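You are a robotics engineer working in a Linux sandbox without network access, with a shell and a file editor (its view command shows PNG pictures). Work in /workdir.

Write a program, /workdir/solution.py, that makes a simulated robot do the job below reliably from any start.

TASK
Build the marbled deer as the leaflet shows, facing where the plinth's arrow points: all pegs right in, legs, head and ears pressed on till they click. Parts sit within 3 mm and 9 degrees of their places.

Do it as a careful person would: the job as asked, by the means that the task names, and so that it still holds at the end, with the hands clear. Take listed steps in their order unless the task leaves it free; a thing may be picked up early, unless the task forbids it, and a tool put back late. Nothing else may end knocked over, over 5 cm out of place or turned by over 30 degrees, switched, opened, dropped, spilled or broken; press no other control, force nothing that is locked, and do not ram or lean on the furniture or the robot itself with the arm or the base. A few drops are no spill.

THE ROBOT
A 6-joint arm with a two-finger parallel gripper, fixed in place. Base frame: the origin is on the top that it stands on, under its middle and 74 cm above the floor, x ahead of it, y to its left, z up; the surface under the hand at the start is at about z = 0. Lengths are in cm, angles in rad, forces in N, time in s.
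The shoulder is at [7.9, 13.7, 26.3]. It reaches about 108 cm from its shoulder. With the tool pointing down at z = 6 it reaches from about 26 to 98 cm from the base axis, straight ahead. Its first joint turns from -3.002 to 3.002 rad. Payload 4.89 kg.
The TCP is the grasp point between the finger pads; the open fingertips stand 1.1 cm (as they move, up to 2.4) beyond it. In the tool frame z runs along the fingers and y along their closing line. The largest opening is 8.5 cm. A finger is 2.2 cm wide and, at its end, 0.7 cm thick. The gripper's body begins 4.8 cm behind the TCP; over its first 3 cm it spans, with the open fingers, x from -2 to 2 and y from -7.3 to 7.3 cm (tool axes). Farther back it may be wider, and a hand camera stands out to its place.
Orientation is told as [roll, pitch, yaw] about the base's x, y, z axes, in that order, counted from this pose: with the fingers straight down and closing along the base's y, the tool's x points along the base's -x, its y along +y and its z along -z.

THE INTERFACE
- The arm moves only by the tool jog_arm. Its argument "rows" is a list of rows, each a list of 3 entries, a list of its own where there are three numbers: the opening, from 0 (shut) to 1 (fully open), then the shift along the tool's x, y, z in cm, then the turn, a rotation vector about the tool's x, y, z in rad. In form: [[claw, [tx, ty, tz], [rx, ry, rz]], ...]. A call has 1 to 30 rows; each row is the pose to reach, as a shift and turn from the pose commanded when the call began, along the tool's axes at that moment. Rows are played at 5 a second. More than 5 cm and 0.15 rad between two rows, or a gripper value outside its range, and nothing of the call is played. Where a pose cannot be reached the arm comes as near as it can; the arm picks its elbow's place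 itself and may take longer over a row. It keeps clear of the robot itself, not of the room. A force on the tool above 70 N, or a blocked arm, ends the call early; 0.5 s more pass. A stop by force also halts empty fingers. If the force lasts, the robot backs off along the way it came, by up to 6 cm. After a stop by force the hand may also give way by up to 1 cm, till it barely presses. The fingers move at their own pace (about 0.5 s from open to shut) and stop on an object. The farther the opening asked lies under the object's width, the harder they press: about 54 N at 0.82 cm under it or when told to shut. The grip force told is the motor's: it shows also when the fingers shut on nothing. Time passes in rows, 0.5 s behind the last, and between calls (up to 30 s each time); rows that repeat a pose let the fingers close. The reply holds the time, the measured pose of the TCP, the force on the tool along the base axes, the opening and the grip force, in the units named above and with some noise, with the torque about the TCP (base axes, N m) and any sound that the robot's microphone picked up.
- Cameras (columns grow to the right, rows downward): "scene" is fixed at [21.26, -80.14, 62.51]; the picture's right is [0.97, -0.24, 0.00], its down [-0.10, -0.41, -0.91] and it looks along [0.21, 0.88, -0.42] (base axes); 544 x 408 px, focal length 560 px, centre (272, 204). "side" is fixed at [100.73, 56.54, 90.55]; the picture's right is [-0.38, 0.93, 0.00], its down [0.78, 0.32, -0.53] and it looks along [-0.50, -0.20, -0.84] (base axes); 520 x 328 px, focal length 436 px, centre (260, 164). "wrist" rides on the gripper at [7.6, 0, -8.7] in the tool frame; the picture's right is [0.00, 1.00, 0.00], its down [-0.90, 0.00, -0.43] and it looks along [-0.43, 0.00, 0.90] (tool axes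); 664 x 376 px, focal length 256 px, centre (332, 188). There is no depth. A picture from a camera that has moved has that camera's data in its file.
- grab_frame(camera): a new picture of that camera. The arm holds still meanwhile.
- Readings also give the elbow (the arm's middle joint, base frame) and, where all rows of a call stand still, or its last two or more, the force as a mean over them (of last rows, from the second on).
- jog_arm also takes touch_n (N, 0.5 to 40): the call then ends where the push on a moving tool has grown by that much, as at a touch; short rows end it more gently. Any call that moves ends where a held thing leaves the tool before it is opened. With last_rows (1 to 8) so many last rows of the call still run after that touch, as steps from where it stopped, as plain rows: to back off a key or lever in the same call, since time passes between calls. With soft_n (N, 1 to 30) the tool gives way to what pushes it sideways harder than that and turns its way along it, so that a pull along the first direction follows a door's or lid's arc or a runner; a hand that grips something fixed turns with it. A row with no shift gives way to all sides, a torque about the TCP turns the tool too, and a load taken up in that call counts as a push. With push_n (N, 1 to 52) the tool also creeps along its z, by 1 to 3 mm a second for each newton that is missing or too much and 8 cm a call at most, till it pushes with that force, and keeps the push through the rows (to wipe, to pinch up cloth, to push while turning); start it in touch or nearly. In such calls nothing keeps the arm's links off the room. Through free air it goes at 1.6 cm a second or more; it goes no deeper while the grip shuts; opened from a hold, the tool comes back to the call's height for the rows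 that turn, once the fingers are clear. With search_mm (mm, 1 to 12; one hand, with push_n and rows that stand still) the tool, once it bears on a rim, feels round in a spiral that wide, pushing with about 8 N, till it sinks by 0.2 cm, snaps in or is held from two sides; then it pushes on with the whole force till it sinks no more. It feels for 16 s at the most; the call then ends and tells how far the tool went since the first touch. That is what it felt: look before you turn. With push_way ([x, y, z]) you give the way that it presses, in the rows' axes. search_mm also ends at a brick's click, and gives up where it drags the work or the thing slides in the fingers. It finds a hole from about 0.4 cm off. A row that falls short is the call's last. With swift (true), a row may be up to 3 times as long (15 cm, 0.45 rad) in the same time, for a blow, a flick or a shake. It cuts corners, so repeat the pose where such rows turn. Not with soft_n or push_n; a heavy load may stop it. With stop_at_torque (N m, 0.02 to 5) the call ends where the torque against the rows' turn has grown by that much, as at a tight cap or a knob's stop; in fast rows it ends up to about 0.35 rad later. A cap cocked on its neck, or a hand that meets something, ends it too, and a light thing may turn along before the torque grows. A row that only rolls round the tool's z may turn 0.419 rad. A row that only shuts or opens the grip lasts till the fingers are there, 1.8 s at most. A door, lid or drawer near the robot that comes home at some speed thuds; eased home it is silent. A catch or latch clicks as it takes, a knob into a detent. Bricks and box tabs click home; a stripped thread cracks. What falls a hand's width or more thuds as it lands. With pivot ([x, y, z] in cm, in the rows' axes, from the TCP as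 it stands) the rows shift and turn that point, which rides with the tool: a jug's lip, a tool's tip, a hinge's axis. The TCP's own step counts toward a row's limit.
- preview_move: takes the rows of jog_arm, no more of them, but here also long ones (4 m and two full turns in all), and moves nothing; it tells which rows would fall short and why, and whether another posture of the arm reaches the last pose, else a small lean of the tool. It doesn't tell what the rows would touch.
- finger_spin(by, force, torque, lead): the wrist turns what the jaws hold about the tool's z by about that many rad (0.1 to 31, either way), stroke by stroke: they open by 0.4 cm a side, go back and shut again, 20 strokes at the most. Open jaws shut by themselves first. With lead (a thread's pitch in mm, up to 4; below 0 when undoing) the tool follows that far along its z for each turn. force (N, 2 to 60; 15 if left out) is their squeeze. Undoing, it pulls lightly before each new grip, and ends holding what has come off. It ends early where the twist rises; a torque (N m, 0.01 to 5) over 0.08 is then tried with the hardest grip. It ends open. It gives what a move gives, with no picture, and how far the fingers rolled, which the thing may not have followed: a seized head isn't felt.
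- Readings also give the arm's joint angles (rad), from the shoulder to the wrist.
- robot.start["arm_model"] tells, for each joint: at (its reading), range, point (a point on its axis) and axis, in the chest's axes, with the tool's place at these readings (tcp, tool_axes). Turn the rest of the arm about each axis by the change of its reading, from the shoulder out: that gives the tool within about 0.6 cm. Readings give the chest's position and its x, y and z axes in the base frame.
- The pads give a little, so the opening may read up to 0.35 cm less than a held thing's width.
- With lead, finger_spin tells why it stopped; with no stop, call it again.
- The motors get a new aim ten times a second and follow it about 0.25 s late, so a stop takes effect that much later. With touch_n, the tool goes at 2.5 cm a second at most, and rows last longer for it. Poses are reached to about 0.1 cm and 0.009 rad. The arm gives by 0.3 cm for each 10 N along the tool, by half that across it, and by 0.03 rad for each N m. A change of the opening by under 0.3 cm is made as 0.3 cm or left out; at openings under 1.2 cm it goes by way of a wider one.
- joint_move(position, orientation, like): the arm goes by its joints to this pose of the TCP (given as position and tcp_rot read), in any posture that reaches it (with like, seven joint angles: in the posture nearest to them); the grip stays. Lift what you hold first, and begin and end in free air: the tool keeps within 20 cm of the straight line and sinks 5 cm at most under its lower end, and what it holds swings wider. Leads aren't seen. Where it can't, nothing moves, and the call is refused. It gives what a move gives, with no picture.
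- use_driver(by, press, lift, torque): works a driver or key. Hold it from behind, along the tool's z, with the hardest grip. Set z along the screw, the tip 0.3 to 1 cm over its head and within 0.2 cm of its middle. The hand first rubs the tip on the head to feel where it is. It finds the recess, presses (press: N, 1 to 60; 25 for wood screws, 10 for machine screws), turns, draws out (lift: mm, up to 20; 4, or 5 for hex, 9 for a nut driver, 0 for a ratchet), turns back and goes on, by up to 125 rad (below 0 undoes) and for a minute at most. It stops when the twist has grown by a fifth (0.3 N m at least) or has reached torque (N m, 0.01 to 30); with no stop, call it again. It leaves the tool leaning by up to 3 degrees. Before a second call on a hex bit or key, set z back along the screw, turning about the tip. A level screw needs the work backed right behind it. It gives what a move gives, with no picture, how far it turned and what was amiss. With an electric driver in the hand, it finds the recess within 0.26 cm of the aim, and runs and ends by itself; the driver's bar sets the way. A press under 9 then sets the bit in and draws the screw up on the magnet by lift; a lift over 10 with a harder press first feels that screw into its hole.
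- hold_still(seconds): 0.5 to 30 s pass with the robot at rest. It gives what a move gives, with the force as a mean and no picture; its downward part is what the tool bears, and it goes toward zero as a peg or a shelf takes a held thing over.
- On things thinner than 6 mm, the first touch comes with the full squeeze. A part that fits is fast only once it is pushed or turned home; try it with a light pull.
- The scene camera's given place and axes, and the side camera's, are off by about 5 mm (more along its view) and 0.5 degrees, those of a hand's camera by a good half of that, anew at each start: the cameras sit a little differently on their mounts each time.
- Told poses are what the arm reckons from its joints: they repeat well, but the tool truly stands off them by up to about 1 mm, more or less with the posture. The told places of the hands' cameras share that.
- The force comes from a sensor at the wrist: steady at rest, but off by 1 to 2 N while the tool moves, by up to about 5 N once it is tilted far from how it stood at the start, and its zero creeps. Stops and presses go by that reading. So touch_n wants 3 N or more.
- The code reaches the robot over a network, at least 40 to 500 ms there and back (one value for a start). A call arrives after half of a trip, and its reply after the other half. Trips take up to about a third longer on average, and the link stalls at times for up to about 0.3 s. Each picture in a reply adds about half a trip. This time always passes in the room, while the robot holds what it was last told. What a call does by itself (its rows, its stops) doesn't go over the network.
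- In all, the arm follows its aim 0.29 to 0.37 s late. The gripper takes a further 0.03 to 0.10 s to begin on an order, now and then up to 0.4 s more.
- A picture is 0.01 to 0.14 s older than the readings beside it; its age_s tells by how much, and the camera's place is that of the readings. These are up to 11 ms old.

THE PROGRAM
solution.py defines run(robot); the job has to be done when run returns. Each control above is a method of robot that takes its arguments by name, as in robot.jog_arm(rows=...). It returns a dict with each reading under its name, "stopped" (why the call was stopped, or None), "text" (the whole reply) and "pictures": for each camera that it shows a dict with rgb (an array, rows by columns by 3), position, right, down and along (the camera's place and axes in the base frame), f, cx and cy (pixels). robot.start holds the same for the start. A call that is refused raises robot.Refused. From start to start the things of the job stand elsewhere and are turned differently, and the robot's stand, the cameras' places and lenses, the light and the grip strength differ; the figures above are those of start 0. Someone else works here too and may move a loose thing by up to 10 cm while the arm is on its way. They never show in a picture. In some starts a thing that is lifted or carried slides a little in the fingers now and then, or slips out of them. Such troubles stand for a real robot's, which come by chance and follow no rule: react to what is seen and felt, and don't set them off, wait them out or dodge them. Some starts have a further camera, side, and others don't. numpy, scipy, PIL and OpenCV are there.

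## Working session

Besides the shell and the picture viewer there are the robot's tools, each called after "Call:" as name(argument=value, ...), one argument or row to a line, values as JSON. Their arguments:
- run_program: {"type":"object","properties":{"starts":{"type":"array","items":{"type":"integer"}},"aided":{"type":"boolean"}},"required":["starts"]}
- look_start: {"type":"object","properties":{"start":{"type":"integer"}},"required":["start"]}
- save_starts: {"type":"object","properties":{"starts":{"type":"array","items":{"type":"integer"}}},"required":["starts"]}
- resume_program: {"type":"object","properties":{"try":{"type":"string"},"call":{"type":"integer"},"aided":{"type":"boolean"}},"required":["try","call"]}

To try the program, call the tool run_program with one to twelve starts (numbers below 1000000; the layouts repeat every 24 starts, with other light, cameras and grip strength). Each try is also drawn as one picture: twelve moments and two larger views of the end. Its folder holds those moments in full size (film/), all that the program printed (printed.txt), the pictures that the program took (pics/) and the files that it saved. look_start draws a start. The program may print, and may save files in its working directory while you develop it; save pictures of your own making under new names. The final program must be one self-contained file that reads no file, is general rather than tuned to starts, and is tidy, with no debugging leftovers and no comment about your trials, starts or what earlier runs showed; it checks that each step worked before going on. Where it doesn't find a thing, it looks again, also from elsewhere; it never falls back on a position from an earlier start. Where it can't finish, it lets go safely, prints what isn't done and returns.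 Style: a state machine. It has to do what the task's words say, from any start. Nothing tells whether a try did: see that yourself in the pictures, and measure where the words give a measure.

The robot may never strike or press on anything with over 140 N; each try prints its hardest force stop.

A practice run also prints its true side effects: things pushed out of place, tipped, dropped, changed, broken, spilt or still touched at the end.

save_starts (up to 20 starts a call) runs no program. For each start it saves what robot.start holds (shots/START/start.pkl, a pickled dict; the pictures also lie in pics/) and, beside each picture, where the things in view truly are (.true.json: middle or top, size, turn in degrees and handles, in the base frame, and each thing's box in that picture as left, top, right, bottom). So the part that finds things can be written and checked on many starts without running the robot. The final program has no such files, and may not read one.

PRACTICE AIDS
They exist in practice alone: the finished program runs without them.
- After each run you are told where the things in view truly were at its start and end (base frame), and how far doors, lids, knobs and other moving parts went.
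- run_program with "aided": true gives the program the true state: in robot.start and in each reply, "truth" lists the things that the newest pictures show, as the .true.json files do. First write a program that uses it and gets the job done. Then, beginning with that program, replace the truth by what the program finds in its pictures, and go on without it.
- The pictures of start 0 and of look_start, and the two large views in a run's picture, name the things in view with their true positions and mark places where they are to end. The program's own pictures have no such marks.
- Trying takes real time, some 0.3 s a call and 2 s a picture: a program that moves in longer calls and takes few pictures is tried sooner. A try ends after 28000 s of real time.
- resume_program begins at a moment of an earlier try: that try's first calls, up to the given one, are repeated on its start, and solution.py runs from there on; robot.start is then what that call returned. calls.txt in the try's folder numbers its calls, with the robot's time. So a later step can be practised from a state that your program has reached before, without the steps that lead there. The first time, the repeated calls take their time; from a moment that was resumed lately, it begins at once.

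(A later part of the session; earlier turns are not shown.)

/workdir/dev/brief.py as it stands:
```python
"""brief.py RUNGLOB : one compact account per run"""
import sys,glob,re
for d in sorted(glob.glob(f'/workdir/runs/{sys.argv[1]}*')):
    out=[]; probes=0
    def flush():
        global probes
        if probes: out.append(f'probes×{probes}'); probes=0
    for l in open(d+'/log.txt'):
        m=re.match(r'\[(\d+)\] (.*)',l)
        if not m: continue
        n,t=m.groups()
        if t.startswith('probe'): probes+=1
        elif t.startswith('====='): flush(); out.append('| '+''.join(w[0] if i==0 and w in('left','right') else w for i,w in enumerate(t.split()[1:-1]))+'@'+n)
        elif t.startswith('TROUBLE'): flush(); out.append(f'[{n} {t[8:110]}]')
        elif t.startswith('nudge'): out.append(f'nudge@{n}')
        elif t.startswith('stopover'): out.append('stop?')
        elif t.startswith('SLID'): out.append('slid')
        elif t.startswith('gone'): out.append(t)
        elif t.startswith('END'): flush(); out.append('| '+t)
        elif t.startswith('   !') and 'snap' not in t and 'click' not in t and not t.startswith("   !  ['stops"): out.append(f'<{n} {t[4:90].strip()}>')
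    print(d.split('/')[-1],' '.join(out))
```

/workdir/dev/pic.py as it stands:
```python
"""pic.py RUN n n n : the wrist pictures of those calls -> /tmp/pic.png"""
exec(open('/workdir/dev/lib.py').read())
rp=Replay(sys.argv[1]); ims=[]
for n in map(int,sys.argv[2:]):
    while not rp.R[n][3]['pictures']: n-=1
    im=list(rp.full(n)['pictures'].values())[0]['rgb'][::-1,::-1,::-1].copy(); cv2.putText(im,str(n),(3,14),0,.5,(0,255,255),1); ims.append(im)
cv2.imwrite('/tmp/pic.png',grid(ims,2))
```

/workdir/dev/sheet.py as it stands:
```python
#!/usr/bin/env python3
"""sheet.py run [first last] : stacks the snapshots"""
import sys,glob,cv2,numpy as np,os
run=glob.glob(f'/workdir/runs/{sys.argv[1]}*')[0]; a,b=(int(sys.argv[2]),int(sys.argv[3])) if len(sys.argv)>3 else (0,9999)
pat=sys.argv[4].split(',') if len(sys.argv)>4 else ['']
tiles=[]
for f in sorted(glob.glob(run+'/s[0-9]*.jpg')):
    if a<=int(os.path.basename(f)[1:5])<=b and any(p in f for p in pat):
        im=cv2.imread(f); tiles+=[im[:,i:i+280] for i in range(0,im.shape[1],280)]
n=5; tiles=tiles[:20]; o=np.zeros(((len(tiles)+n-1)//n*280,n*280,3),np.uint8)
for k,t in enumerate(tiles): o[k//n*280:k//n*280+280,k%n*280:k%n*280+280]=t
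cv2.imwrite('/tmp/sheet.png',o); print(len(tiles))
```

Call:
run_program(
  starts=[143,140,129,133,136,144,145,146],
)

```text
start 143: the program ran to its end; ended at 1835 s after 933 calls; force stops 0; side effects: none; picture: runs/031_start143/film.png
truly, at the start (base frame, cm): deer plinth middle [14.7, 59.3, 1.6], turned 94.0 degrees; deer body middle [6.9, 44.4, 4.6], turned 159.0 degrees; bell collar middle [39.7, 41.8, 0.6], turned -11.0 degrees; deer antler middle [13.3, 84.5, 4.3], turned 76.0 degrees; deer arm middle [18.0, 47.1, 2.7], turned -72.0 degrees; deer antler middle [14.4, 88.9, 4.3], turned -104.0 degrees; deer arm middle [30.4, 89.1, 1.0], turned 84.0 degrees; deer muzzle middle [34.4, 75.3, 1.3], turned -119.0 degrees; deer tail middle [-8.6, 94.2, 1.0], turned 151.0 degrees; deer leg middle [29.5, 63.3, 1.6], turned -90.0 degrees; deer leg middle [25.5, 42.0, 1.6], turned -35.0 degrees; deer head middle [16.4, 25.5, 3.4], turned -81.0 degrees; deer ear middle [3.3, 56.9, 0.5], turned -160.0 degrees; deer ear middle [5.1, 89.8, 0.5], turned -40.0 degrees
truly, at the end (base frame, cm): deer plinth middle [14.7, 59.4, 1.6], turned 94.0 degrees; deer body middle [14.8, 59.4, 10.6], turned 94.0 degrees; bell collar middle [15.2, 59.4, 13.2], turned 94.0 degrees; deer antler middle [14.6, 61.4, 22.6], turned 94.0 degrees; deer arm middle [14.4, 63.9, 8.9], turned 93.0 degrees; deer antler middle [14.9, 57.4, 22.6], turned -86.0 degrees; deer arm middle [15.0, 55.0, 8.9], turned -85.0 degrees; deer muzzle middle [18.0, 59.6, 16.1], turned 95.0 degrees; deer tail middle [11.5, 59.1, 8.1], turned 97.0 degrees; deer leg middle [15.0, 61.5, 4.5], turned 94.0 degrees; deer leg middle [15.3, 57.3, 4.5], turned 93.0 degrees; deer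 head middle [14.7, 59.4, 16.9], turned 95.0 degrees; deer ear middle [15.0, 55.2, 21.1], turned 95.0 degrees; deer ear middle [14.4, 63.6, 21.1], turned 95.0 degrees; leaflet middle [-13.1, 50.2, 13.3], turned 88.0 degrees
The deer is built.

start 140: the program ran to its end; ended at 2554 s after 1204 calls; force stops 0; side effects: none; picture: runs/031_start140/film.png
truly, at the start (base frame, cm): deer plinth middle [18.6, 60.7, 1.6], turned -178.0 degrees; deer body middle [23.6, 28.8, 4.6], turned 85.0 degrees; bell collar middle [32.9, 55.6, 0.6], turned 82.0 degrees; deer antler middle [20.6, 84.0, 4.3], turned 75.0 degrees; deer arm middle [8.2, 75.7, 2.7], turned -30.0 degrees; deer antler middle [21.8, 88.3, 4.3], turned -105.0 degrees; deer arm middle [33.1, 68.3, 2.7], turned 146.0 degrees; deer muzzle middle [11.9, 90.2, 1.3], turned -101.0 degrees; deer tail middle [2.6, 91.6, 1.0], turned 66.0 degrees; deer leg middle [41.0, 59.1, 1.6], turned -4.0 degrees; deer leg middle [43.6, 44.8, 1.6], turned 149.0 degrees; deer head middle [13.8, 39.6, 3.4], turned 56.0 degrees; deer ear middle [18.6, 76.3, 3.0], turned 75.0 degrees; deer ear middle [20.0, 97.2, 0.5], turned 110.0 degrees
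truly, at the end (base frame, cm): deer plinth middle [18.6, 60.7, 1.6], turned -178.0 degrees; deer body middle [18.6, 60.8, 10.6], turned -178.0 degrees; bell collar middle [18.6, 61.2, 13.2], turned -177.0 degrees; deer antler middle [16.6, 60.6, 22.6], turned -177.0 degrees; deer arm middle [23.1, 60.8, 8.9], turned 2.0 degrees; deer antler middle [20.6, 60.8, 22.6], turned 3.0 degrees; deer arm middle [14.2, 60.7, 8.9], turned -178.0 degrees; deer muzzle middle [18.4, 64.1, 16.1], turned -177.0 degrees; deer tail middle [18.8, 57.5, 8.1], turned -176.0 degrees; deer leg middle [16.5, 61.2, 4.5], turned 180.0 degrees; deer leg middle [20.7, 61.3, 4.5], turned 179.0 degrees; deer head middle [18.6, 60.7, 16.9], turned -177.0 degrees; deer ear middle [22.8, 60.9, 21.1], turned -177.0 degrees; deer ear middle [14.4, 60.5, 21.2], turned -178.0 degrees
right arm: the part slipped out of the fingers
tail: the tail sits so in the fingers that they would be in the way
right ear: the right ear is not in its place
right ear: the part slipped out of the fingers
right ear: the part slipped out of the fingers
The deer is built.

start 129: the program ran to its end; ended at 2608 s after 1229 calls; force stops 0; side effects: none; picture: runs/031_start129/film.png
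truly, at the start (base frame, cm): deer plinth middle [23.6, 50.3, 1.6], turned -61.0 degrees; deer body middle [16.5, 33.7, 4.6], turned 153.0 degrees; bell collar middle [32.0, 29.4, 0.6], turned 93.0 degrees; deer antler middle [12.9, 70.2, 4.3], turned 90.0 degrees; deer arm middle [7.3, 82.4, 2.7], turned -63.0 degrees; deer antler middle [12.9, 74.8, 4.3], turned -90.0 degrees; deer arm middle [19.7, 93.6, 2.7], turned -77.0 degrees; deer muzzle middle [27.3, 68.2, 1.3], turned -170.0 degrees; deer tail middle [34.4, 75.1, 1.0], turned 112.0 degrees; deer leg middle [26.9, 35.9, 2.9], turned 96.0 degrees; deer leg middle [39.7, 47.4, 1.6], turned -65.0 degrees; deer head middle [17.5, 19.9, 3.4], turned 60.0 degrees; deer ear middle [9.7, 61.3, 0.7], turned -113.0 degrees; deer ear middle [10.2, 90.6, 0.5], turned -163.0 degrees
truly, at the end (base frame, cm): deer plinth middle [23.6, 50.3, 1.6], turned -61.0 degrees; deer body middle [23.5, 50.3, 10.6], turned -61.0 degrees; bell collar middle [23.1, 50.1, 13.2], turned -61.0 degrees; deer antler middle [24.5, 48.6, 22.6], turned -61.0 degrees; deer arm middle [25.8, 46.5, 8.9], turned -60.0 degrees; deer antler middle [22.6, 52.1, 22.6], turned 119.0 degrees; deer arm middle [21.4, 54.3, 8.9], turned 120.0 degrees; deer muzzle middle [20.6, 48.8, 16.1], turned -62.0 degrees; deer tail middle [26.4, 51.9, 8.1], turned -60.0 degrees; deer leg middle [22.1, 51.9, 4.5], turned -59.0 degrees; deer leg middle [24.2, 48.3, 4.5], turned -61.0 degrees; deer head middle [23.6, 50.4, 16.9], turned -61.0 degrees; deer ear middle [21.5, 54.1, 21.1], turned -63.0 degrees; deer ear middle [25.6, 46.7, 21.2], turned -62.0 degrees; parts block middle [16.2, 72.5, 1.2], turned 90.0 degrees; leaflet middle [-5.4, 53.6, 13.3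], turned 90.0 degrees
left leg: the leg is no longer where it was
left arm: the left arm is not in its place
head: the head can't be made out in the fingers
muzzle: the part slipped out of the fingers
The deer is built.

start 133: the program ran to its end; ended at 1899 s after 926 calls; force stops 0; side effects: none; picture: runs/031_start133/film.png
truly, at the start (base frame, cm): deer plinth middle [45.6, 41.7, 1.6], turned -136.0 degrees; deer body middle [34.4, 29.6, 4.6], turned -136.0 degrees; bell collar middle [11.5, 28.7, 0.6], turned 141.0 degrees; deer antler middle [62.1, 52.9, 4.3], turned 34.0 degrees; deer arm middle [56.3, 29.5, 2.7], turned -28.0 degrees; deer antler middle [65.9, 55.4, 4.3], turned -146.0 degrees; deer arm middle [63.2, 77.0, 2.7], turned -59.0 degrees; deer muzzle middle [58.2, 22.6, 1.3], turned 57.0 degrees; deer tail middle [50.7, 54.1, 1.0], turned -18.0 degrees; deer leg middle [43.2, 27.0, 1.6], turned 42.0 degrees; deer leg middle [38.0, 16.4, 1.6], turned -4.0 degrees; deer head middle [22.9, 19.2, 3.4], turned 14.0 degrees; deer ear middle [41.4, 52.5, 0.5], turned 88.0 degrees; deer ear middle [53.5, 61.9, 0.5], turned -58.0 degrees
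truly, at the end (base frame, cm): deer plinth middle [45.6, 41.7, 1.6], turned -136.0 degrees; deer body middle [45.5, 41.8, 10.6], turned -136.0 degrees; bell collar middle [45.3, 42.0, 13.2], turned -136.0 degrees; deer antler middle [44.2, 40.3, 22.6], turned -136.0 degrees; deer arm middle [42.3, 38.7, 8.9], turned -136.0 degrees; deer antler middle [47.0, 43.1, 22.6], turned 44.0 degrees; deer arm middle [48.9, 44.8, 8.9], turned 45.0 degrees; deer muzzle middle [43.3, 44.1, 16.1], turned -136.0 degrees; deer tail middle [47.9, 39.4, 8.1], turned -135.0 degrees; deer leg middle [43.7, 40.6, 4.5], turned -137.0 degrees; deer leg middle [46.8, 43.5, 4.5], turned -136.0 degrees; deer head middle [45.6, 41.7, 16.9], turned -136.0 degrees; deer ear middle [48.6, 44.7, 21.1], turned -136.0 degrees; deer ear middle [42.5, 38.8, 21.1], turned -138.0 degrees; parts block middle [65.8, 51.5, 1.2], turned 34.0 degrees
right ear: the part slipped out of the fingers
right ear: the right ear is no longer in the fingers
The deer is built.

start 136: the program ran to its end; ended at 1876 s after 852 calls; force stops 0; side effects: none; picture: runs/031_start136/film.png
truly, at the start (base frame, cm): deer plinth middle [37.8, -37.7, 1.6], turned -49.0 degrees; deer body middle [21.5, -30.4, 4.6], turned 137.0 degrees; bell collar middle [18.9, -12.5, 0.6], turned 59.0 degrees; deer antler middle [58.1, -48.3, 4.3], turned -45.0 degrees; deer arm middle [60.6, -39.5, 2.7], turned 56.0 degrees; deer antler middle [61.3, -51.5, 4.3], turned 135.0 degrees; deer arm middle [59.8, -71.1, 2.7], turned -97.0 degrees; deer muzzle middle [78.7, -49.7, 1.3], turned -10.0 degrees; deer tail middle [44.5, -27.9, 1.0], turned 175.0 degrees; deer leg middle [27.8, -53.7, 1.6],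 turned 164.0 degrees; deer leg middle [19.9, -45.1, 1.6], turned -19.0 degrees; deer head middle [31.1, -18.9, 3.4], turned 99.0 degrees; deer ear middle [51.6, -38.9, 0.5], turned 134.0 degrees; deer ear middle [68.1, -66.1, 0.5], turned 179.0 degrees; parts block middle [57.4, -52.2, 1.2], turned -45.0 degrees; leaflet middle [51.6, -12.0, 13.3], turned -38.0 degrees
truly, at the end (base frame, cm): deer plinth middle [37.8, -37.7, 1.6], turned -49.0 degrees; deer body middle [37.7, -37.7, 10.6], turned -49.0 degrees; bell collar middle [37.3, -38.0, 13.2], turned -50.0 degrees; deer antler middle [39.0, -39.2, 22.6], turned -51.0 degrees; deer arm middle [40.6, -41.1, 8.9], turned -50.0 degrees; deer antler middle [36.4, -36.1, 22.6], turned 129.0 degrees; deer arm middle [34.9, -34.3, 8.9], turned 129.0 degrees; deer muzzle middle [35.1, -39.8, 16.1], turned -51.0 degrees; deer tail middle [40.2, -35.6, 8.1], turned -49.0 degrees; deer leg middle [38.8, -39.6, 4.5], turned -48.0 degrees; deer leg middle [36.0, -36.5, 4.5], turned -48.0 degrees; deer head middle [37.7, -37.7, 16.9], turned -51.0 degrees; deer ear middle [35.0, -34.4, 21.1], turned -51.0 degrees; deer ear middle [40.3, -41.0, 21.2], turned -54.0 degrees; leaflet middle [51.6, -12.0, 13.3], turned -38.0 degrees
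collar: the collar can't be made out where it was
right ear: the right ear is no longer in the fingers
The deer is built.

start 144: the program ran to its end; ended at 3127 s after 1299 calls; force stops 0; side effects: none; picture: runs/031_start144/film.png
truly, at the start (base frame, cm): deer plinth middle [49.2, 27.8, 1.6], turned 41.0 degrees; deer body middle [34.5, 24.4, 4.6], turned 49.0 degrees; bell collar middle [15.6, 25.5, 0.6], turned -113.0 degrees; deer antler middle [65.0, 50.0, 4.3], turned 29.0 degrees; deer arm middle [61.7, 62.4, 2.7], turned 164.0 degrees; deer antler middle [69.0, 52.2, 4.3], turned -151.0 degrees; deer arm middle [64.6, 70.8, 2.7], turned 123.0 degrees; deer muzzle middle [60.5, 22.3, 1.3], turned -64.0 degrees; deer tail middle [34.0, 39.6, 1.0], turned 163.0 degrees; deer leg middle [41.9, 16.8, 1.6], turned -49.0 degrees; deer leg middle [33.0, 3.1, 1.6], turned -33.0 degrees; deer head middle [26.3, 16.5, 3.4], turned -89.0 degrees; deer ear middle [58.6, 42.4, 1.0], turned 153.0 degrees; deer ear middle [52.3, 72.6, 0.5], turned 86.0 degrees; leaflet middle [28.0, 55.5, 13.3], turned 47.0 degrees
truly, at the end (base frame, cm): deer plinth middle [49.3, 27.9, 1.6], turned 41.0 degrees; deer body middle [49.3, 27.8, 10.6], turned 42.0 degrees; bell collar middle [49.6, 27.4, 13.2], turned 42.0 degrees; deer antler middle [65.6, 46.0, 1.1], turned -85.0 degrees; deer arm middle [52.5, 30.9, 8.9], turned 41.0 degrees; deer antler middle [50.7, 29.2, 22.6], turned 42.0 degrees; deer arm middle [45.9, 24.8, 8.9], turned -138.0 degrees; deer muzzle middle [60.5, 22.3, 1.3], turned -64.0 degrees; deer tail middle [47.1, 30.3, 8.1], turned 42.0 degrees; deer leg middle [51.2, 28.9, 4.5], turned 40.0 degrees; deer leg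 middle [48.0, 26.1, 4.5], turned 41.0 degrees; deer head middle [49.2, 27.9, 16.9], turned 42.0 degrees; deer ear middle [46.1, 25.1, 21.2], turned 41.0 degrees; deer ear middle [52.4, 30.7, 21.1], turned 41.0 degrees; parts block middle [68.6, 48.2, 1.2], turned 29.0 degrees
tail: the tail is no longer where it was
collar: the part slipped out of the fingers
left antler: the part slipped out of the fingers
left antler: the antler can be neither grasped nor pushed as it lies
right antler: the antler can be neither grasped nor pushed as it lies
right antler: the antler can be neither grasped nor pushed as it lies
right antler: the antler can be neither grasped nor pushed as it lies
right antler: the antler can be neither grasped nor pushed as it lies
right antler: the antler can be neither grasped nor pushed as it lies
right antler: the fingers did not close on the antler as they should
right antler: the fingers met something on their way round the antler
Not done: right antler, muzzle

start 145: the program ran to its end; ended at 1794 s after 853 calls; force stops 0; side effects: none; picture: runs/031_start145/film.png
truly, at the start (base frame, cm): deer plinth middle [22.4, 62.4, 1.6], turned 90.0 degrees; deer body middle [19.4, 49.3, 4.6], turned 74.0 degrees; bell collar middle [28.0, 28.4, 0.6], turned -9.0 degrees; deer antler middle [15.9, 82.3, 4.3], turned 91.0 degrees; deer arm middle [41.5, 74.5, 2.7], turned -78.0 degrees; deer antler middle [15.8, 86.8, 4.3], turned -89.0 degrees; deer arm middle [33.0, 85.3, 2.7], turned -46.0 degrees; deer muzzle middle [40.7, 65.5, 1.3], turned -9.0 degrees; deer tail middle [8.7, 51.1, 1.0], turned -121.0 degrees; deer leg middle [34.6, 54.7, 1.6], turned -30.0 degrees; deer leg middle [34.2, 44.4, 1.6], turned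 -94.0 degrees; deer head middle [16.7, 29.3, 3.4], turned -168.0 degrees; deer ear middle [11.8, 67.3, 0.5], turned -86.0 degrees; deer ear middle [-4.8, 95.1, 0.5], turned 20.0 degrees; leaflet middle [-8.6, 60.5, 13.3], turned 82.0 degrees; parts block middle [19.1, 84.6, 1.2], turned 91.0 degrees
truly, at the end (base frame, cm): deer plinth middle [22.4, 62.4, 1.6], turned 90.0 degrees; deer body middle [22.5, 62.4, 10.6], turned 91.0 degrees; bell collar middle [22.9, 62.4, 13.2], turned 91.0 degrees; deer antler middle [22.4, 64.4, 22.6], turned 90.0 degrees; deer arm middle [22.3, 66.9, 8.9], turned 91.0 degrees; deer antler middle [22.4, 60.4, 22.6], turned -90.0 degrees; deer arm middle [22.4, 58.0, 8.9], turned -90.0 degrees; deer muzzle middle [25.7, 62.4, 16.2], turned 89.0 degrees; deer tail middle [19.2, 62.4, 8.1], turned 91.0 degrees; deer leg middle [22.9, 64.5, 4.5], turned 90.0 degrees; deer leg middle [22.9, 60.3, 4.5], turned 90.0 degrees; deer head middle [22.4, 62.4, 16.9], turned 90.0 degrees; deer ear middle [22.4, 58.2, 21.2], turned 91.0 degrees; deer ear middle [22.4, 66.7, 21.2], turned 89.0 degrees; leaflet middle [-8.6, 60.5, 13.3], turned 82.0 degrees
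head: the part slipped out of the fingers
The deer is built.

start 146: the program ran to its end; ended at 1766 s after 870 calls; force stops 0; side effects: none; picture: runs/031_start146/film.png
truly, at the start (base frame, cm): deer plinth middle [5.6, 55.0, 1.6], turned 90.0 degrees; deer body middle [27.0, 44.8, 4.6], turned -55.0 degrees; bell collar middle [0.6, 40.5, 0.6], turned -52.0 degrees; deer antler middle [0.4, 79.2, 4.3], turned 61.0 degrees; deer arm middle [1.2, 96.6, 2.7], turned -21.0 degrees; deer antler middle [2.6, 83.1, 4.3], turned -119.0 degrees; deer arm middle [21.6, 67.5, 2.7], turned 83.0 degrees; deer muzzle middle [17.5, 57.6, 1.3], turned 128.0 degrees; deer tail middle [-15.9, 80.5, 1.0], turned -42.0 degrees; deer leg middle [18.4, 50.3, 2.9], turned 90.0 degrees; deer leg middle [11.2, 39.3, 1.6], turned 125.0 degrees; deer head middle [5.3, 27.8, 3.4], turned -145.0 degrees; deer ear middle [3.8, 77.6, 0.9], turned -171.0 degrees; deer ear middle [3.0, 90.3, 0.6], turned -75.0 degrees; leaflet middle [-22.3, 46.1, 13.3], turned 93.0 degrees; parts block middle [4.3, 79.6, 1.2], turned 61.0 degrees
truly, at the end (base frame, cm): deer plinth middle [5.6, 55.0, 1.6], turned 90.0 degrees; deer body middle [5.7, 55.0, 10.6], turned 90.0 degrees; bell collar middle [6.1, 55.0, 13.2], turned 90.0 degrees; deer antler middle [5.6, 57.0, 22.6], turned 90.0 degrees; deer arm middle [5.7, 50.5, 8.9], turned -88.0 degrees; deer antler middle [5.6, 53.0, 22.6], turned -90.0 degrees; deer arm middle [5.7, 59.4, 8.9], turned 90.0 degrees; deer muzzle middle [9.0, 54.9, 16.1], turned 90.0 degrees; deer tail middle [2.4, 55.0, 8.1], turned 90.0 degrees; deer leg middle [6.1, 57.1, 4.5], turned 90.0 degrees; deer leg middle [6.1, 52.9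, 4.5], turned 91.0 degrees; deer head middle [5.6, 55.0, 16.9], turned 90.0 degrees; deer ear middle [5.6, 50.7, 21.1], turned 87.0 degrees; deer ear middle [5.6, 59.2, 21.2], turned 90.0 degrees; leaflet middle [-22.3, 46.1, 13.3], turned 93.0 degrees
right leg: the leg is no longer where it was
left ear: the part slipped out of the fingers
The deer is built.
```

```bash
cd /workdir; python3 dev/brief.py 031; ls runs/031_start144/k1* runs/031_start144/k09*; grep -v "stops so far" runs/031_start144/log.txt | awk '/===== left antler/{p=1} p' | grep -E "=====|TROUBLE|gripped|grasp |stopover|inspect|spot|nudge|met some|no way|next to" | cut -c1-150 | head -60
```

```text
031_start129 | lleg@92 [95 examine the leg is no longer where it was] slid | rleg@167 | body@210 slid | larm@257 probes×6 [422 check the left arm is not in its place] stop? | rarm@535 | tail@578 | collar@620 | head@665 [692 pick the head can't be made out in the fingers] slid probes×1 | lear@804 stop? | rear@847 stop? stop? | lantler@924 | rantler@961 slid probes×4 | muzzle@1070 <1094 stopped in row 11: the held thing left the tool; the commanded pose is now the m ['he> [1094 aim the part slipped out of the fingers] stop? slid slid | END 2939 {'left leg': 1, 'left arm': 1, 'head': 1, 'muzzle': 1} []
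031_start133 | rearEARLY@88 | lleg@121 stop? | rleg@184 stop? | body@253 | larm@295 | rarm@333 | tail@372 | collar@425 | head@467 | lear@531 stop? | rear@573 <595 stopped in row 9: the held thing left the tool; the commanded pose is now the me ['he> [595 aim the part slipped out of the fingers] gone muzzle stop? [663 aim the right ear is no longer in the fingers] stop? slid | lantler@748 slid probes×4 | rantler@821 | muzzle@862 | END 2129 {'right ear': 2} []
031_start136 | rearEARLY@92 | collarEARLY@124 nudge@147 [159 examine the collar can't be made out where it was] nudge@214 | lleg@227 | rleg@266 | body@310 | larm@349 | rarm@388 slid | tail@425 | collar@464 | head@505 | lear@561 stop? probes×1 | rear@613 [632 pick the right ear is no longer in the fingers] stop? | lantler@713 | rantler@749 | muzzle@785 | END 2012 {'collar': 1, 'right ear': 1} []
031_start140 | learEARLY@92 nudge@102 | lleg@116 | rleg@155 | body@208 | larm@258 | rarm@294 <312 stopped in row 5: the held thing left the tool; the commanded pose is now the me ['he> [312 aim the part slipped out of the fingers] stop? | tail@417 slid [448 aim the tail sits so in the fingers that they would be in the way] | collar@547 slid | head@591 | lear@654 | rear@701 slid <737 ['heard: thud']> [749 check the right ear is not in its place] stop? <838 stopped in row 13: the held thing left the tool; the commanded pose is now the m ['he> [838 aim the part slipped out of the fingers] stop? <922 stopped in row 6: the held thing left the tool; the commanded pose is now the me []> [922 pick the part slipped out of the fingers] stop? | lantler@999 | rantler@1035 | muzzle@1073 stop? | END 2679 {'right arm': 1, 'tail': 1, 'right ear': 3} []
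031_start143 | lleg@96 | rleg@135 | body@177 | larm@221 | rarm@259 stop? | tail@327 | collar@367 | head@408 slid | lear@466 stop? stop? slid | rear@534 stop? slid | lantler@605 slid probes×16 | rantler@798 | muzzle@835 | END 2173 {} []
031_start144 | rearEARLY@96 slid | lleg@127 slid | rleg@171 | body@225 slid slid | larm@273 | rarm@313 | tail@350 [361 pick the tail is no longer where it was] gone tail slid probes×1 | collar@445 <464 stopped in row 7: the held thing left the tool; the commanded pose is now the me []> [464 pick the part slipped out of the fingers] | head@556 slid slid | lear@624 stop? slid slid | rear@698 slid | lantler@740 <758 stopped in row 7: the held thing left the tool; the commanded pose is now the me []> [758 aim the part slipped out of the fingers] stop? [807 nudge the antler can be neither grasped nor pushed as it lies] probes×2 | rantler@891 stop? [899 nudge the antler can be neither grasped nor pushed as it lies] stop? [936 nudge the antler can be neither grasped nor pushed as it lies] stop? [973 nudge the antler can be neither grasped nor pushed as it lies] stop? [1010 nudge the antler can be neither grasped nor pushed as it lies] stop? [1047 nudge the antler can be neither grasped nor pushed as it lies] stop? nudge@1088 stop? [1123 pick the fingers did not close on the antler as they should] gone antler stop? [1294 pick the fingers met something on their way round the antler] | END 2952 {'tail': 1, 'collar': 1, 'left antler': 2, 'right antler': 7} []
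031_start145 | lleg@90 | rleg@136 slid | body@182 | larm@222 | rarm@263 | tail@299 slid | collar@354 | head@400 <427 stopped in row 8: the held thing left the tool; the commanded pose is now the me []> [427 aim the part slipped out of the fingers] stop? | lear@546 stop? <563 stopped in row 5: the held thing left the tool; the commanded pose is now the me []> slid | rear@618 stop? stop? slid probes×1 | lantler@698 | rantler@734 | muzzle@771 slid | END 1962 {'head': 1} []
031_start146 | rearEARLY@85 slid | learEARLY@118 nudge@129 nudge@145 | lleg@157 | rleg@195 [198 examine the leg is no longer where it was] | body@284 | larm@323 | rarm@360 slid | tail@406 | collar@445 | head@485 | lear@547 stop? stop? slid <595 stopped in row 7: the held thing left the tool; the commanded pose is now the me []> [595 aim the part slipped out of the fingers] stop? | rear@681 stop? slid | lantler@724 slid | rantler@760 | muzzle@797 | END 2065 {'right leg': 1, 'left ear': 1} []
runs/031_start144/k0929_right_antler.pkl
runs/031_start144/k0966_right_antler.pkl
runs/031_start144/k1003_right_antler.pkl
runs/031_start144/k1040_right_antler.pkl
runs/031_start144/k1077_right_antler.pkl
runs/031_start144/k1255_right_antler.pkl
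[740] ===== left antler  1792
[746] inspect antler 0.785 [0.01 0.01 1.   1.94] [('antler', 0.41, -1.0)]
[746]    next to block 0.964 758.0 [ 0.03 -0.02 -0.06  0.    0.    0.  ]
[746]    next to antler 0.888 210.0 [-0.02  0.01 -0.03 -0.    0.01  0.01]
[748] grasp 0.0 width 0.95 line [0. 1. 0.] along [ 0.  0. -1.] lean 0.011
[754] gripped 0.06
[758] TROUBLE aim the part slipped out of the fingers
[791] spot gold [61. 44.  2.] [('antler', 0.47, 0.1), ('antler', 0.47, 0.1)]
[791] spot gold [71. 60.  1.] [('antler', 0.04, -0.1), ('antler', 0.03, -0.1)]
[797] inspect antler 0.707 [-0.52  0.83  0.19  0.9 ] [('antler', 0.49, -0.1)]
[800] inspect antler 0.733 [-0.55  0.81  0.2   0.96] [('antler', 0.5, 0.4)]
[804] inspect antler 0.715 [-0.55  0.81  0.2   0.98] [('antler', 0.42, 0.4)]
[807] inspect antler 0.736 [-0.54  0.81  0.2   0.98] [('antler', 0.4, 0.3)]
[807]    next to block 0.93 1780.0 [ 0.01  0.03 -0.02  0.    0.   -0.  ]
[807] stopover inf inf False
[807] TROUBLE nudge the antler can be neither grasped nor pushed as it lies
[844] inspect antler 0.772 [0.   0.   1.   1.92] [('antler', 0.38, 1.0)]
[844]    next to block 0.932 860.0 [-0.01 -0.01 -0.01 -0.   -0.    0.  ]
[844]    next to antler 0.647 186.0 [-0.06  0.05  0.04  0.01  0.01  0.02]
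[846] grasp 2.8 width 0.95 line [-0. -1. -0.] along [-0.3  0.  -0.9] lean 0.347
[851] gripped 0.06
[891] ===== right antler  2168
[899] inspect antler 0.816 [-0.54  0.82  0.19  1.  ] [('antler', 0.62, 0.1)]
[899]    next to block 0.975 513.0 [ 0.01 -0.01  0.    0.    0.    0.  ]
[899] stopover inf inf False
[899] TROUBLE nudge the antler can be neither grasped nor pushed as it lies
[936] inspect antler 0.824 [-0.55  0.82  0.19  1.04] [('antler', 0.56, 0.1)]
[936]    next to block 0.982 566.0 [-0.01  0.   -0.01  0.   -0.   -0.  ]
[936] stopover inf inf False
[936] TROUBLE nudge the antler can be neither grasped nor pushed as it lies
[973] inspect antler 0.821 [-0.55  0.82  0.19  1.03] [('antler', 0.57, 0.0)]
[973]    next to block 0.986 566.0 [-0.    0.01 -0.    0.    0.    0.  ]
[973] stopover inf inf False
[973] TROUBLE nudge the antler can be neither grasped nor pushed as it lies
[1010] inspect antler 0.833 [-0.54  0.82  0.19  1.02] [('antler', 0.58, 0.0)]
[1010]    next to block 0.986 567.0 [ 0.01  0.02 -0.01  0.   -0.   -0.  ]
[1010] stopover inf inf False
[1010] TROUBLE nudge the antler can be neither grasped nor pushed as it lies
[1047] inspect antler 0.824 [-0.55  0.81  0.19  1.  ] [('antler', 0.56, 0.0)]
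[1047]    next to block 0.981 563.0 [-0.01 -0.01  0.    0.    0.   -0.  ]
[1047] stopover inf inf False
[1047] TROUBLE nudge the antler can be neither grasped nor pushed as it lies
[1084] inspect antler 0.836 [-0.54  0.82  0.19  1.05] [('antler', 0.56, 0.0)]
[1084]    next to block 0.986 562.0 [ 0.02 -0.    0.01 -0.   -0.   -0.  ]
[1084] stopover inf inf False
[1088] nudge [3.464 2.    0.   ] 0.3
[1102] inspect antler 0.598 [-0.83  0.49  0.26  0.76] [('antler', 0.5, 0.1)]
[1107] inspect antler 0.52 [-0.85  0.48  0.21  0.92] [('antler', 0.45, -0.0)]
[1111] inspect antler 0.586 [-0.86  0.46  0.2   1.02] [('antler', 0.44, 0.0)]
[1115] inspect antler 0.574 [-0.87  0.46  0.19  1.03] [('antler', 0.54, 0.2)]
[1115]    next to block 0.905 1869.0 [-0.01 -0.01  0.01 -0.   -0.    0.  ]
[1115] stopover inf 10.383 [-0.95 -0.    0.32  1.  ]
[1118] grasp 5.1 width 7.331 line [0.3 0.2 0.9] along [ 0.9 -0.5 -0.2] lean 0.004
[1123] gripped -0.451
[1123] TROUBLE pick the fingers did not close on the antler as they should
[1156] spot gold [64. 46.  2.] [('antler', 0.41, 0.1), ('antler', 0.36, -0.0)]
[1163] spot gold [71. 59.  2.] [('antler', 0.04, -0.1), ('antler', 0.04, 0.0)]
[1234] spot gold [ 1. 20.  4.] [('antler', 0.0, 0.4), ('antler', 0.0, -0.0)]
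[1234] spot gold [ 4. 19.  6.] [('antler', 0.0, -0.0), ('antler', 0.0, -0.0)]
[1261] inspect antler 0.512 [-0.75  0.66 -0.07  2.06] [('antler', 0.44, -0.4)]
```

```bash
cd /workdir; python3 dev/sheet.py 031_start144 890 1300 inspect,pregrasp; python3 - <<'EOF'
import cv2
im=cv2.imread('/tmp/sheet.png'); print(im.shape)
EOF
python3 dev/pic.py 031_start144 896 899
```

```text
20
(1120, 1400, 3)
```

View /tmp/sheet.png

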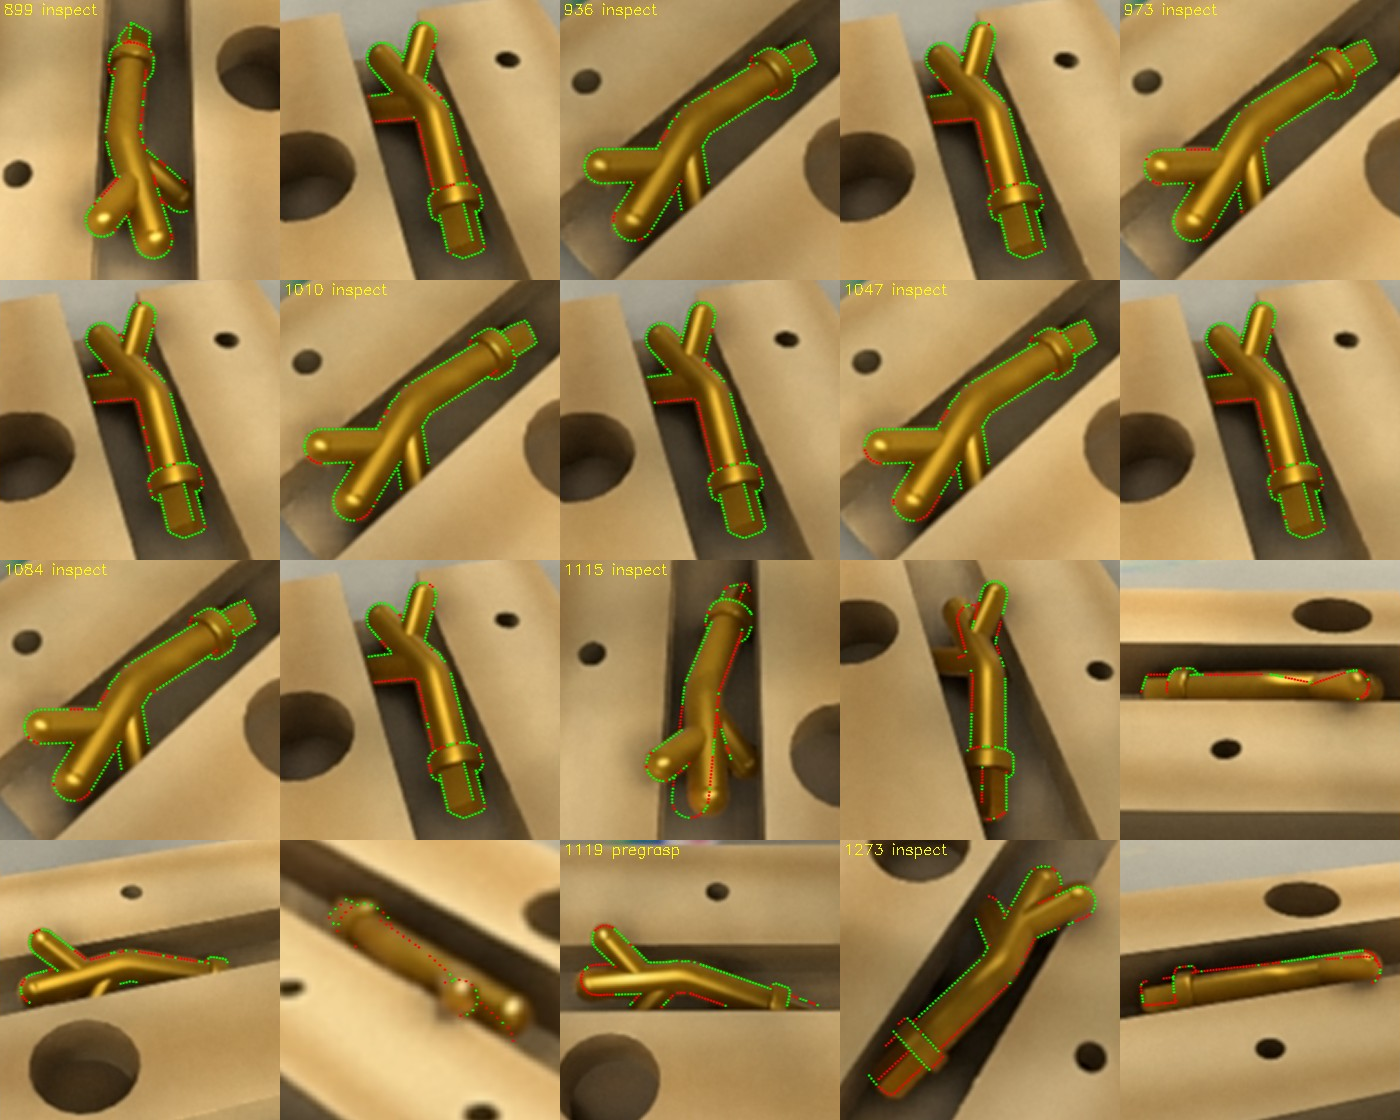

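```bash
cd /workdir; cat dev/src/h_recognise.py; awk -F'[][]' '$2>=1086 && $2<=1094' runs/031_start144/calls.log | cut -c1-170; python3 -c "import mujoco" 2>&1 | tail -1
```

```text
# ---------------------------------------------------------------- recognising parts

MAIN_COLOUR = {kind: shape.solids[0].colour for kind, shape in SHAPES.items()}
LYING = np.array([1.0, 1.0, 0.25, 0.1, 0.1, 0.5])
STANDING = np.array([1.0, 1.0, 0.12, 0.006, 0.006, 0.5])
ANYHOW = np.array([1.0, 1.0, 1.0, 0.4, 0.4, 0.5])


def levelled(down):
    """The least turn that makes this direction point down."""
    axis = np.cross(down, -Z)
    size = np.linalg.norm(axis)
    return turn((axis / size if size > 1e-6 else X) * np.arctan2(size, -down[2]))


def spread_directions(n):
    z = 1 - (2 * np.arange(n) + 1) / n
    angle = np.arange(n) * np.pi * (3 - np.sqrt(5))
    return np.c_[np.sqrt(1 - z * z) * np.cos(angle), np.sqrt(1 - z * z) * np.sin(angle), z]


DOWNS = np.r_[[-Z], spread_directions(1500)]
BETWEEN = np.arccos(np.clip(DOWNS @ DOWNS.T, -1, 1))


def underside(kind, T):
    """The height of a thing's lowest point."""
    return T[2, 3] + (HULLS[kind].points @ T[2, :3]).min()


def on_table(kind, R, level=0.0):
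    """The pose in which a part so turned rests on the table, with its middle over the origin."""
    middle = R @ SHAPES[kind].middle
    return frame((-middle[0], -middle[1], level - (HULLS[kind].points @ R[2]).min()), R)


@lru_cache(None)
def settling(kind):
    """Which of DOWNS, in a part's axes, point down when it is at rest; and into which of those rests it topples from each."""
    shape = HULLS[kind]
    bulk = [np.prod(np.ptp(solid.points, axis=0)) for solid in shape.solids]
    height = ((shape.points - np.average([solid.middle for solid in shape.solids], 0, bulk)) @ DOWNS.T).max(0)
    ends = np.where(BETWEEN < 0.16, height, np.inf).argmin(1)
    for _ in range(6):
        ends = ends[ends]
    found = [] if "ear" in kind or kind == "antler" else [0]
    for end in sorted(set(ends), key=lambda end: height[end]):
        found += [end] * all(BETWEEN[end, other] > 0.4 for other in found)
    return found, BETWEEN[np.ix_(ends, found)].argmin(1)


@lru_cache(None)
def resting_poses(kind):
    """The poses in which a part can lie or stand on the table, upright first if it can stand."""
    return [on_table(kind, levelled(down)) for down in DOWNS[[0] if kind in ("plinth", "block") else settling(kind)[0]]]


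def paint(shape, T, view, corner, size, scale=1.0):
    """A picture of the shape's colours (numbered by PAINTS, 0 for none) in a window of the view."""
    image = np.zeros(size[::-1], np.uint8)
    C = inverse(view.pose) @ T
    eye = inverse(C)[:3, 3]
    layers = [(np.linalg.norm(s.middle - eye), s.points[::1 + len(s.points) // 200 * 2], s.colour) for s in shape.solids]
    layers += [(0, m.points, m.colour) for m in shape.marks if unit(eye - m.points.mean(0)) @ m.normal > 0.3]
    for _, points, colour in sorted(layers, key=lambda layer: -layer[0]):
        hull = cv2.convexHull(((view.pixels(carry(C, points)) - corner) * scale * 16).clip(-1e6, 1e6).astype(np.int32))
        cv2.fillConvexPoly(image, hull, PAINTS.index(colour), cv2.LINE_8, 4)
    return image


PAINTS = ["none", "blue", "pink", "teal", "gold", "wood", "white", "black", "hole", "gap"]


def is_support(solid):
    """Whether it is the plinth's disc or a part of the block, on which a part may come to lie."""
    return solid.colour in ("wood", "black") and 6 < solid.radius < 13


def grain(image, faint):
    """The strength and direction of a picture's edges, as two layers that match where edges run alike."""
    image = cv2.GaussianBlur(image, (0, 0), 0.7).reshape(image.shape[:2] + (-1,))
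    dy, dx = np.gradient(image, axis=(0, 1))
    layers = np.dstack([(dx * dx - dy * dy).sum(-1), (2 * dx * dy).sum(-1)])
    return layers / ((dx * dx + dy * dy).sum(-1, keepdims=True) + faint ** 2)


def painted_grain(image):
    return grain(np.dstack([image > 0, image > PAINTS.index("white")]).astype(np.float32), 0.2)


class Patch:
    """A square of a view round a place, with how much each pixel speaks for each paint."""

    def __init__(self, view, place, radius, screens):
        self.view, eye = view, view.pose[:3, 3]
        depth = max((place - eye) @ view.pose[:3, 2], 3.0)
        half = radius * view.f * np.linalg.norm(place - eye) / depth ** 2
        self.scale = min(1.0, 40 / half)
        self.corner = view.project(place) - half
        self.size = (int(2 * half * self.scale) + 1,) * 2
        pixels = self.corner + np.stack(np.meshgrid(*map(np.arange, self.size)), -1) / self.scale
        rgb = view.sample(pixels)
        rays = unit(view.rays(pixels.reshape(-1, 2)))
        hit = first_hit([s for s in screens if not is_support(s)] + view.screens, eye, rays, 0.1).reshape(self.size)
        self.open = view.inside(pixels) & (hit > np.linalg.norm(place - eye))
        self.free = view.inside(pixels) & np.isinf(hit)
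        plain = self.free & (likeness(rgb, "white") > 0.5)
        ground = np.median(rgb[plain].mean(-1)) if plain.sum() > 20 else 1.0
        light = rgb.mean(-1) / ground
        self.like = {colour: likeness(rgb, colour) for colour in PAINTS[1:6]}
        coloured = np.max(list(self.like.values()), 0)
        self.like["white"] = likeness(rgb, "white") * (0.35 + 0.65 * ramp(light, 1.02, 1.22))
        self.like["black"] = ramp(light, 0.75, 0.45) * (1 - coloured)
        self.like["hole"] = ramp(rgb[..., 1] / ground, 0.7, 0.4)
        self.like["gap"] = 1 - self.like["teal"] / 2
        self.votes = np.array([0 * light] + [(self.like[colour] - 0.4) * self.open for colour in PAINTS[1:]], np.float32)
        self.grain = cv2.GaussianBlur(grain((rgb @ CONTRAST / ground).astype(np.float32), 0.025) * self.open[..., None], (0, 0), 0.8)

    def paint(self, shape, T):
        return paint(shape, T, self.view, self.corner, self.size, self.scale)

    def slide(self, shape, T):
        """Slides the shape across the view to where its colours fit best."""
        image = self.paint(shape, T)
        rows, columns = np.nonzero(image)
        if len(rows) < 6:
            return T
        top, left = max(rows.min() - 2, 0), max(columns.min() - 2, 0)
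        image = image[top:rows.max() + 3, left:columns.max() + 3]
        total = sum(cv2.matchTemplate(self.votes[k], (image == k).astype(np.float32), cv2.TM_CCORR) for k in np.unique(image) if k)
        column, row = cv2.minMaxLoc(total + cv2.matchTemplate(self.grain, painted_grain(image), cv2.TM_CCORR))[3]
        middle = carry(T, shape.middle)
        moved = self.view.on_level(self.view.project(middle) + np.array([column - left, row - top]) / self.scale, middle[2])
        return shifted(T, moved - middle)

    def gain(self, shape, T):
        image = self.paint(shape, T)
        lines = painted_grain(image)
        return np.take_along_axis(self.votes, image[None].astype(int), 0).sum() + (self.grain * lines).sum() - 0.25 * (lines ** 2).sum()

    def agreement(self, shape, T):
        """How well the shape's colours are there, and nothing of its main colour is left over round it."""
        image = self.paint(shape, T)
        inside = (image > 0) & self.open
        found = np.take_along_axis(self.votes, image[None].astype(int), 0)[0][inside] + 0.4
        width = max(3, int(0.25 * np.sqrt((image > 0).sum())))
        grow = [cv2.dilate(image, np.ones((2 * n + 1,) * 2, np.uint8)) > 0 for n in (1, width)]
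        left = ramp(self.like[shape.solids[0].colour], 0.4, 1.0)[grow[1] & ~grow[0] & self.free].sum()
        return found.sum(), len(found) + left, inside.sum() / max((image > 0).sum(), 1)


Match = namedtuple("Match", "kind pose score")


def judge(kind, result, patches):
    agreed, area, shown = np.transpose([patch.agreement(SHAPES[kind], result.pose) for patch in patches])
    return Match(kind, result.pose, result.score * np.sqrt(agreed.sum() / max(area.sum(), 1)) * ramp(shown.sum(), 0.2, 0.8))


def refine(kind, T, views, screens, windows=NEAR):
    """Fits a loose thing; one that is about to rest on the table is held to that."""
    shape = SHAPES[kind]
    if abs(underside(kind, T)) > 0.3:
        return fit(shape, T, views, ANYHOW, windows, screens)
    if T[2, 2] > 0.99 and abs(T[2, 3]) < 0.3:
        return fit(shape, T, views, STANDING, windows, screens, prior=frame((T[0, 3], T[1, 3], 0), Z * heading(T[:3, 0])))
    return fit(shape, T, views, LYING, windows, screens)


def best_patches(place, radius, views, screens, count):
    """Patches round a place from the views that show it best, each from another side."""
    ball = place + 0.4 * radius * np.array([0 * X, X, -X, Y, -Y, Z])
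    sights = np.array([place - view.pose[:3, 3] for view in views])
    worth = np.array([view.shows(ball, [s for s in screens if not is_support(s)]).mean() ** 2 for view in views]) / np.linalg.norm(sights, axis=1)
    patches = []
    while len(patches) < count and worth.max() > 0:
        patches.append(Patch(views[worth.argmax()], place, radius, screens))
        worth = worth * ramp(unit(sights) @ unit(sights[worth.argmax()]), 0.995, 0.9)
    return patches


def crossing(eyes, points):
    """The point nearest to the lines from the eyes through the points."""
    across = [np.eye(3) - np.outer(way, way) for way in unit(np.subtract(points, eyes))]
    return np.linalg.solve(sum(across) + 1e-3 * np.eye(3), sum(a @ p for a, p in zip(across, points)) + 1e-3 * points[0])


def tumbled(kind):
    """Poses of a thing that is raised off the table and turned anyhow."""
    return [on_table(kind, levelled(down), 1.0) for down in spread_directions(40)]


def raised(kind):
    return [on_table(kind, np.eye(3), 1.0)] + [shifted(rest, Z * 1.6) for rest in resting_poses(kind)[:3]]


def guesses(kind, place, patches, rests):
    """Poses of a thing near a place, with how well they fit the patches."""
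    shape = SHAPES[kind]
    for rest, angle in itertools.product(rests(kind), np.radians(np.arange(0, 360, 3 if kind == "block" else 20 if rests is tumbled else 15))):
        T = patches[0].slide(shape, frame(place * [1, 1, 0], Z * angle) @ rest)
        if rests is not resting_poses:
            middles = [carry(other, shape.middle) for other in (T, patches[1].slide(shape, T))]
            T = shifted(T, crossing([patch.view.pose[:3, 3] for patch in patches[:2]], middles) - middles[0])
        if underside(kind, T) > -0.5:
            yield sum(patch.gain(shape, T) for patch in patches) * (1.1 if T[2, 2] > 0.99 else 1), kind, T


def merit(match):
    """A match's score, with a little more for standing upright, as things mostly do."""
    return match.score + 0.05 * (match.pose[2, 2] > 0.99)


def differ(one, other):
    return one.kind != other.kind or apart(one.pose, other.pose)[1] > 0.5


def recognise(kinds, place, views, screens, rests=resting_poses, tries=10, most_views=3, hints=()):
    """The things and poses that best explain what the views show at a place, best first."""
    patches = best_patches(place, max(SHAPES[kind].radius for kind in kinds) + 2.0, views, screens, most_views)
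    if len(patches) < 2:
        return []
    views, chosen = [patch.view for patch in patches], [(hint.kind, hint.pose) for hint in hints]
    for gain, kind, T in sorted((g for kind in kinds for g in guesses(kind, place, patches, rests)), key=lambda guess: -guess[0]):
        alike = [other for name, other in chosen[len(hints):] if name == kind]
        if len(alike) < tries and len(chosen) < 2 * tries and all(apart(T, other)[1] > 0.45 for other in alike):
            chosen.append((kind, T))
    rough, windows = [], WIDE if kinds == ["block"] else (4, 3, 2, 1.5)
    for match in sorted((judge(kind, refine(kind, T, views, screens, windows), patches) for kind, T in chosen), key=merit, reverse=True):
        if len(rough) < 4 and sum(not differ(match, other) for other in rough) < 2:
            rough.append(match)
    return sorted((judge(m.kind, refine(m.kind, m.pose, views, screens, (3,) + FINE), patches) for m in rough), key=merit, reverse=True)
[1086] t=2599.4 jog_arm 21  p=[61.45, 44.21, 7.87] F=[-1.2, 0.7, 0.9] M=[-0.12, -0.16, 0.07] w=0.72 g=0.1  
[1087] t=2604.2 jog_arm 19  p=[60.15, 43.49, 7.35] F=[-0.8, 0.5, 0.4] M=[-0.09, -0.07, 0.04] w=0.72 g=0.1  
[1088] t=2608.8 jog_arm 18  p=[58.97, 42.75, 7.02] F=[-0.9, 0.8, 0.5] M=[-0.15, -0.08, 0.07] w=0.72 g=0.0  
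[1089] t=2610.0 jog_arm 1  p=[58.97, 42.76, 6.99] F=[-0.86, 0.76, 0.48] M=[-0.12, -0.06, 0.06] w=0.72 g=0.0  
[1090] t=2611.2 jog_arm 1  p=[58.86, 42.87, 6.99] F=[-0.6, 0.4, 0.3] M=[-0.1, -0.05, 0.05] w=0.72 g=0.0  
[1091] t=2615.4 jog_arm 16 {'touch_n': 5} p=[57.94, 42.23, 3.17] F=[-1.0, 0.6, 1.1] M=[-0.09, -0.15, 0.08] w=0.72 g=0.0  
[1092] t=2618.7 jog_arm 11 {'touch_n': 8} p=[61.38, 44.19, 3.19] F=[-1.5, 0.2, 0.7] M=[-0.08, -0.19, 0.06] w=0.72 g=0.1  
[1093] t=2619.9 jog_arm 1  p=[61.14, 44.02, 3.16] F=[-0.9, 0.2, 0.5] M=[-0.06, -0.08, 0.04] w=0.72 g=0.1  
[1094] t=2622.3 jog_arm 7  p=[62.17, 44.61, 6.97] F=[-1.2, 0.1, 0.3] M=[-0.07, -0.12, 0.05] w=0.72 g=0.0  
```

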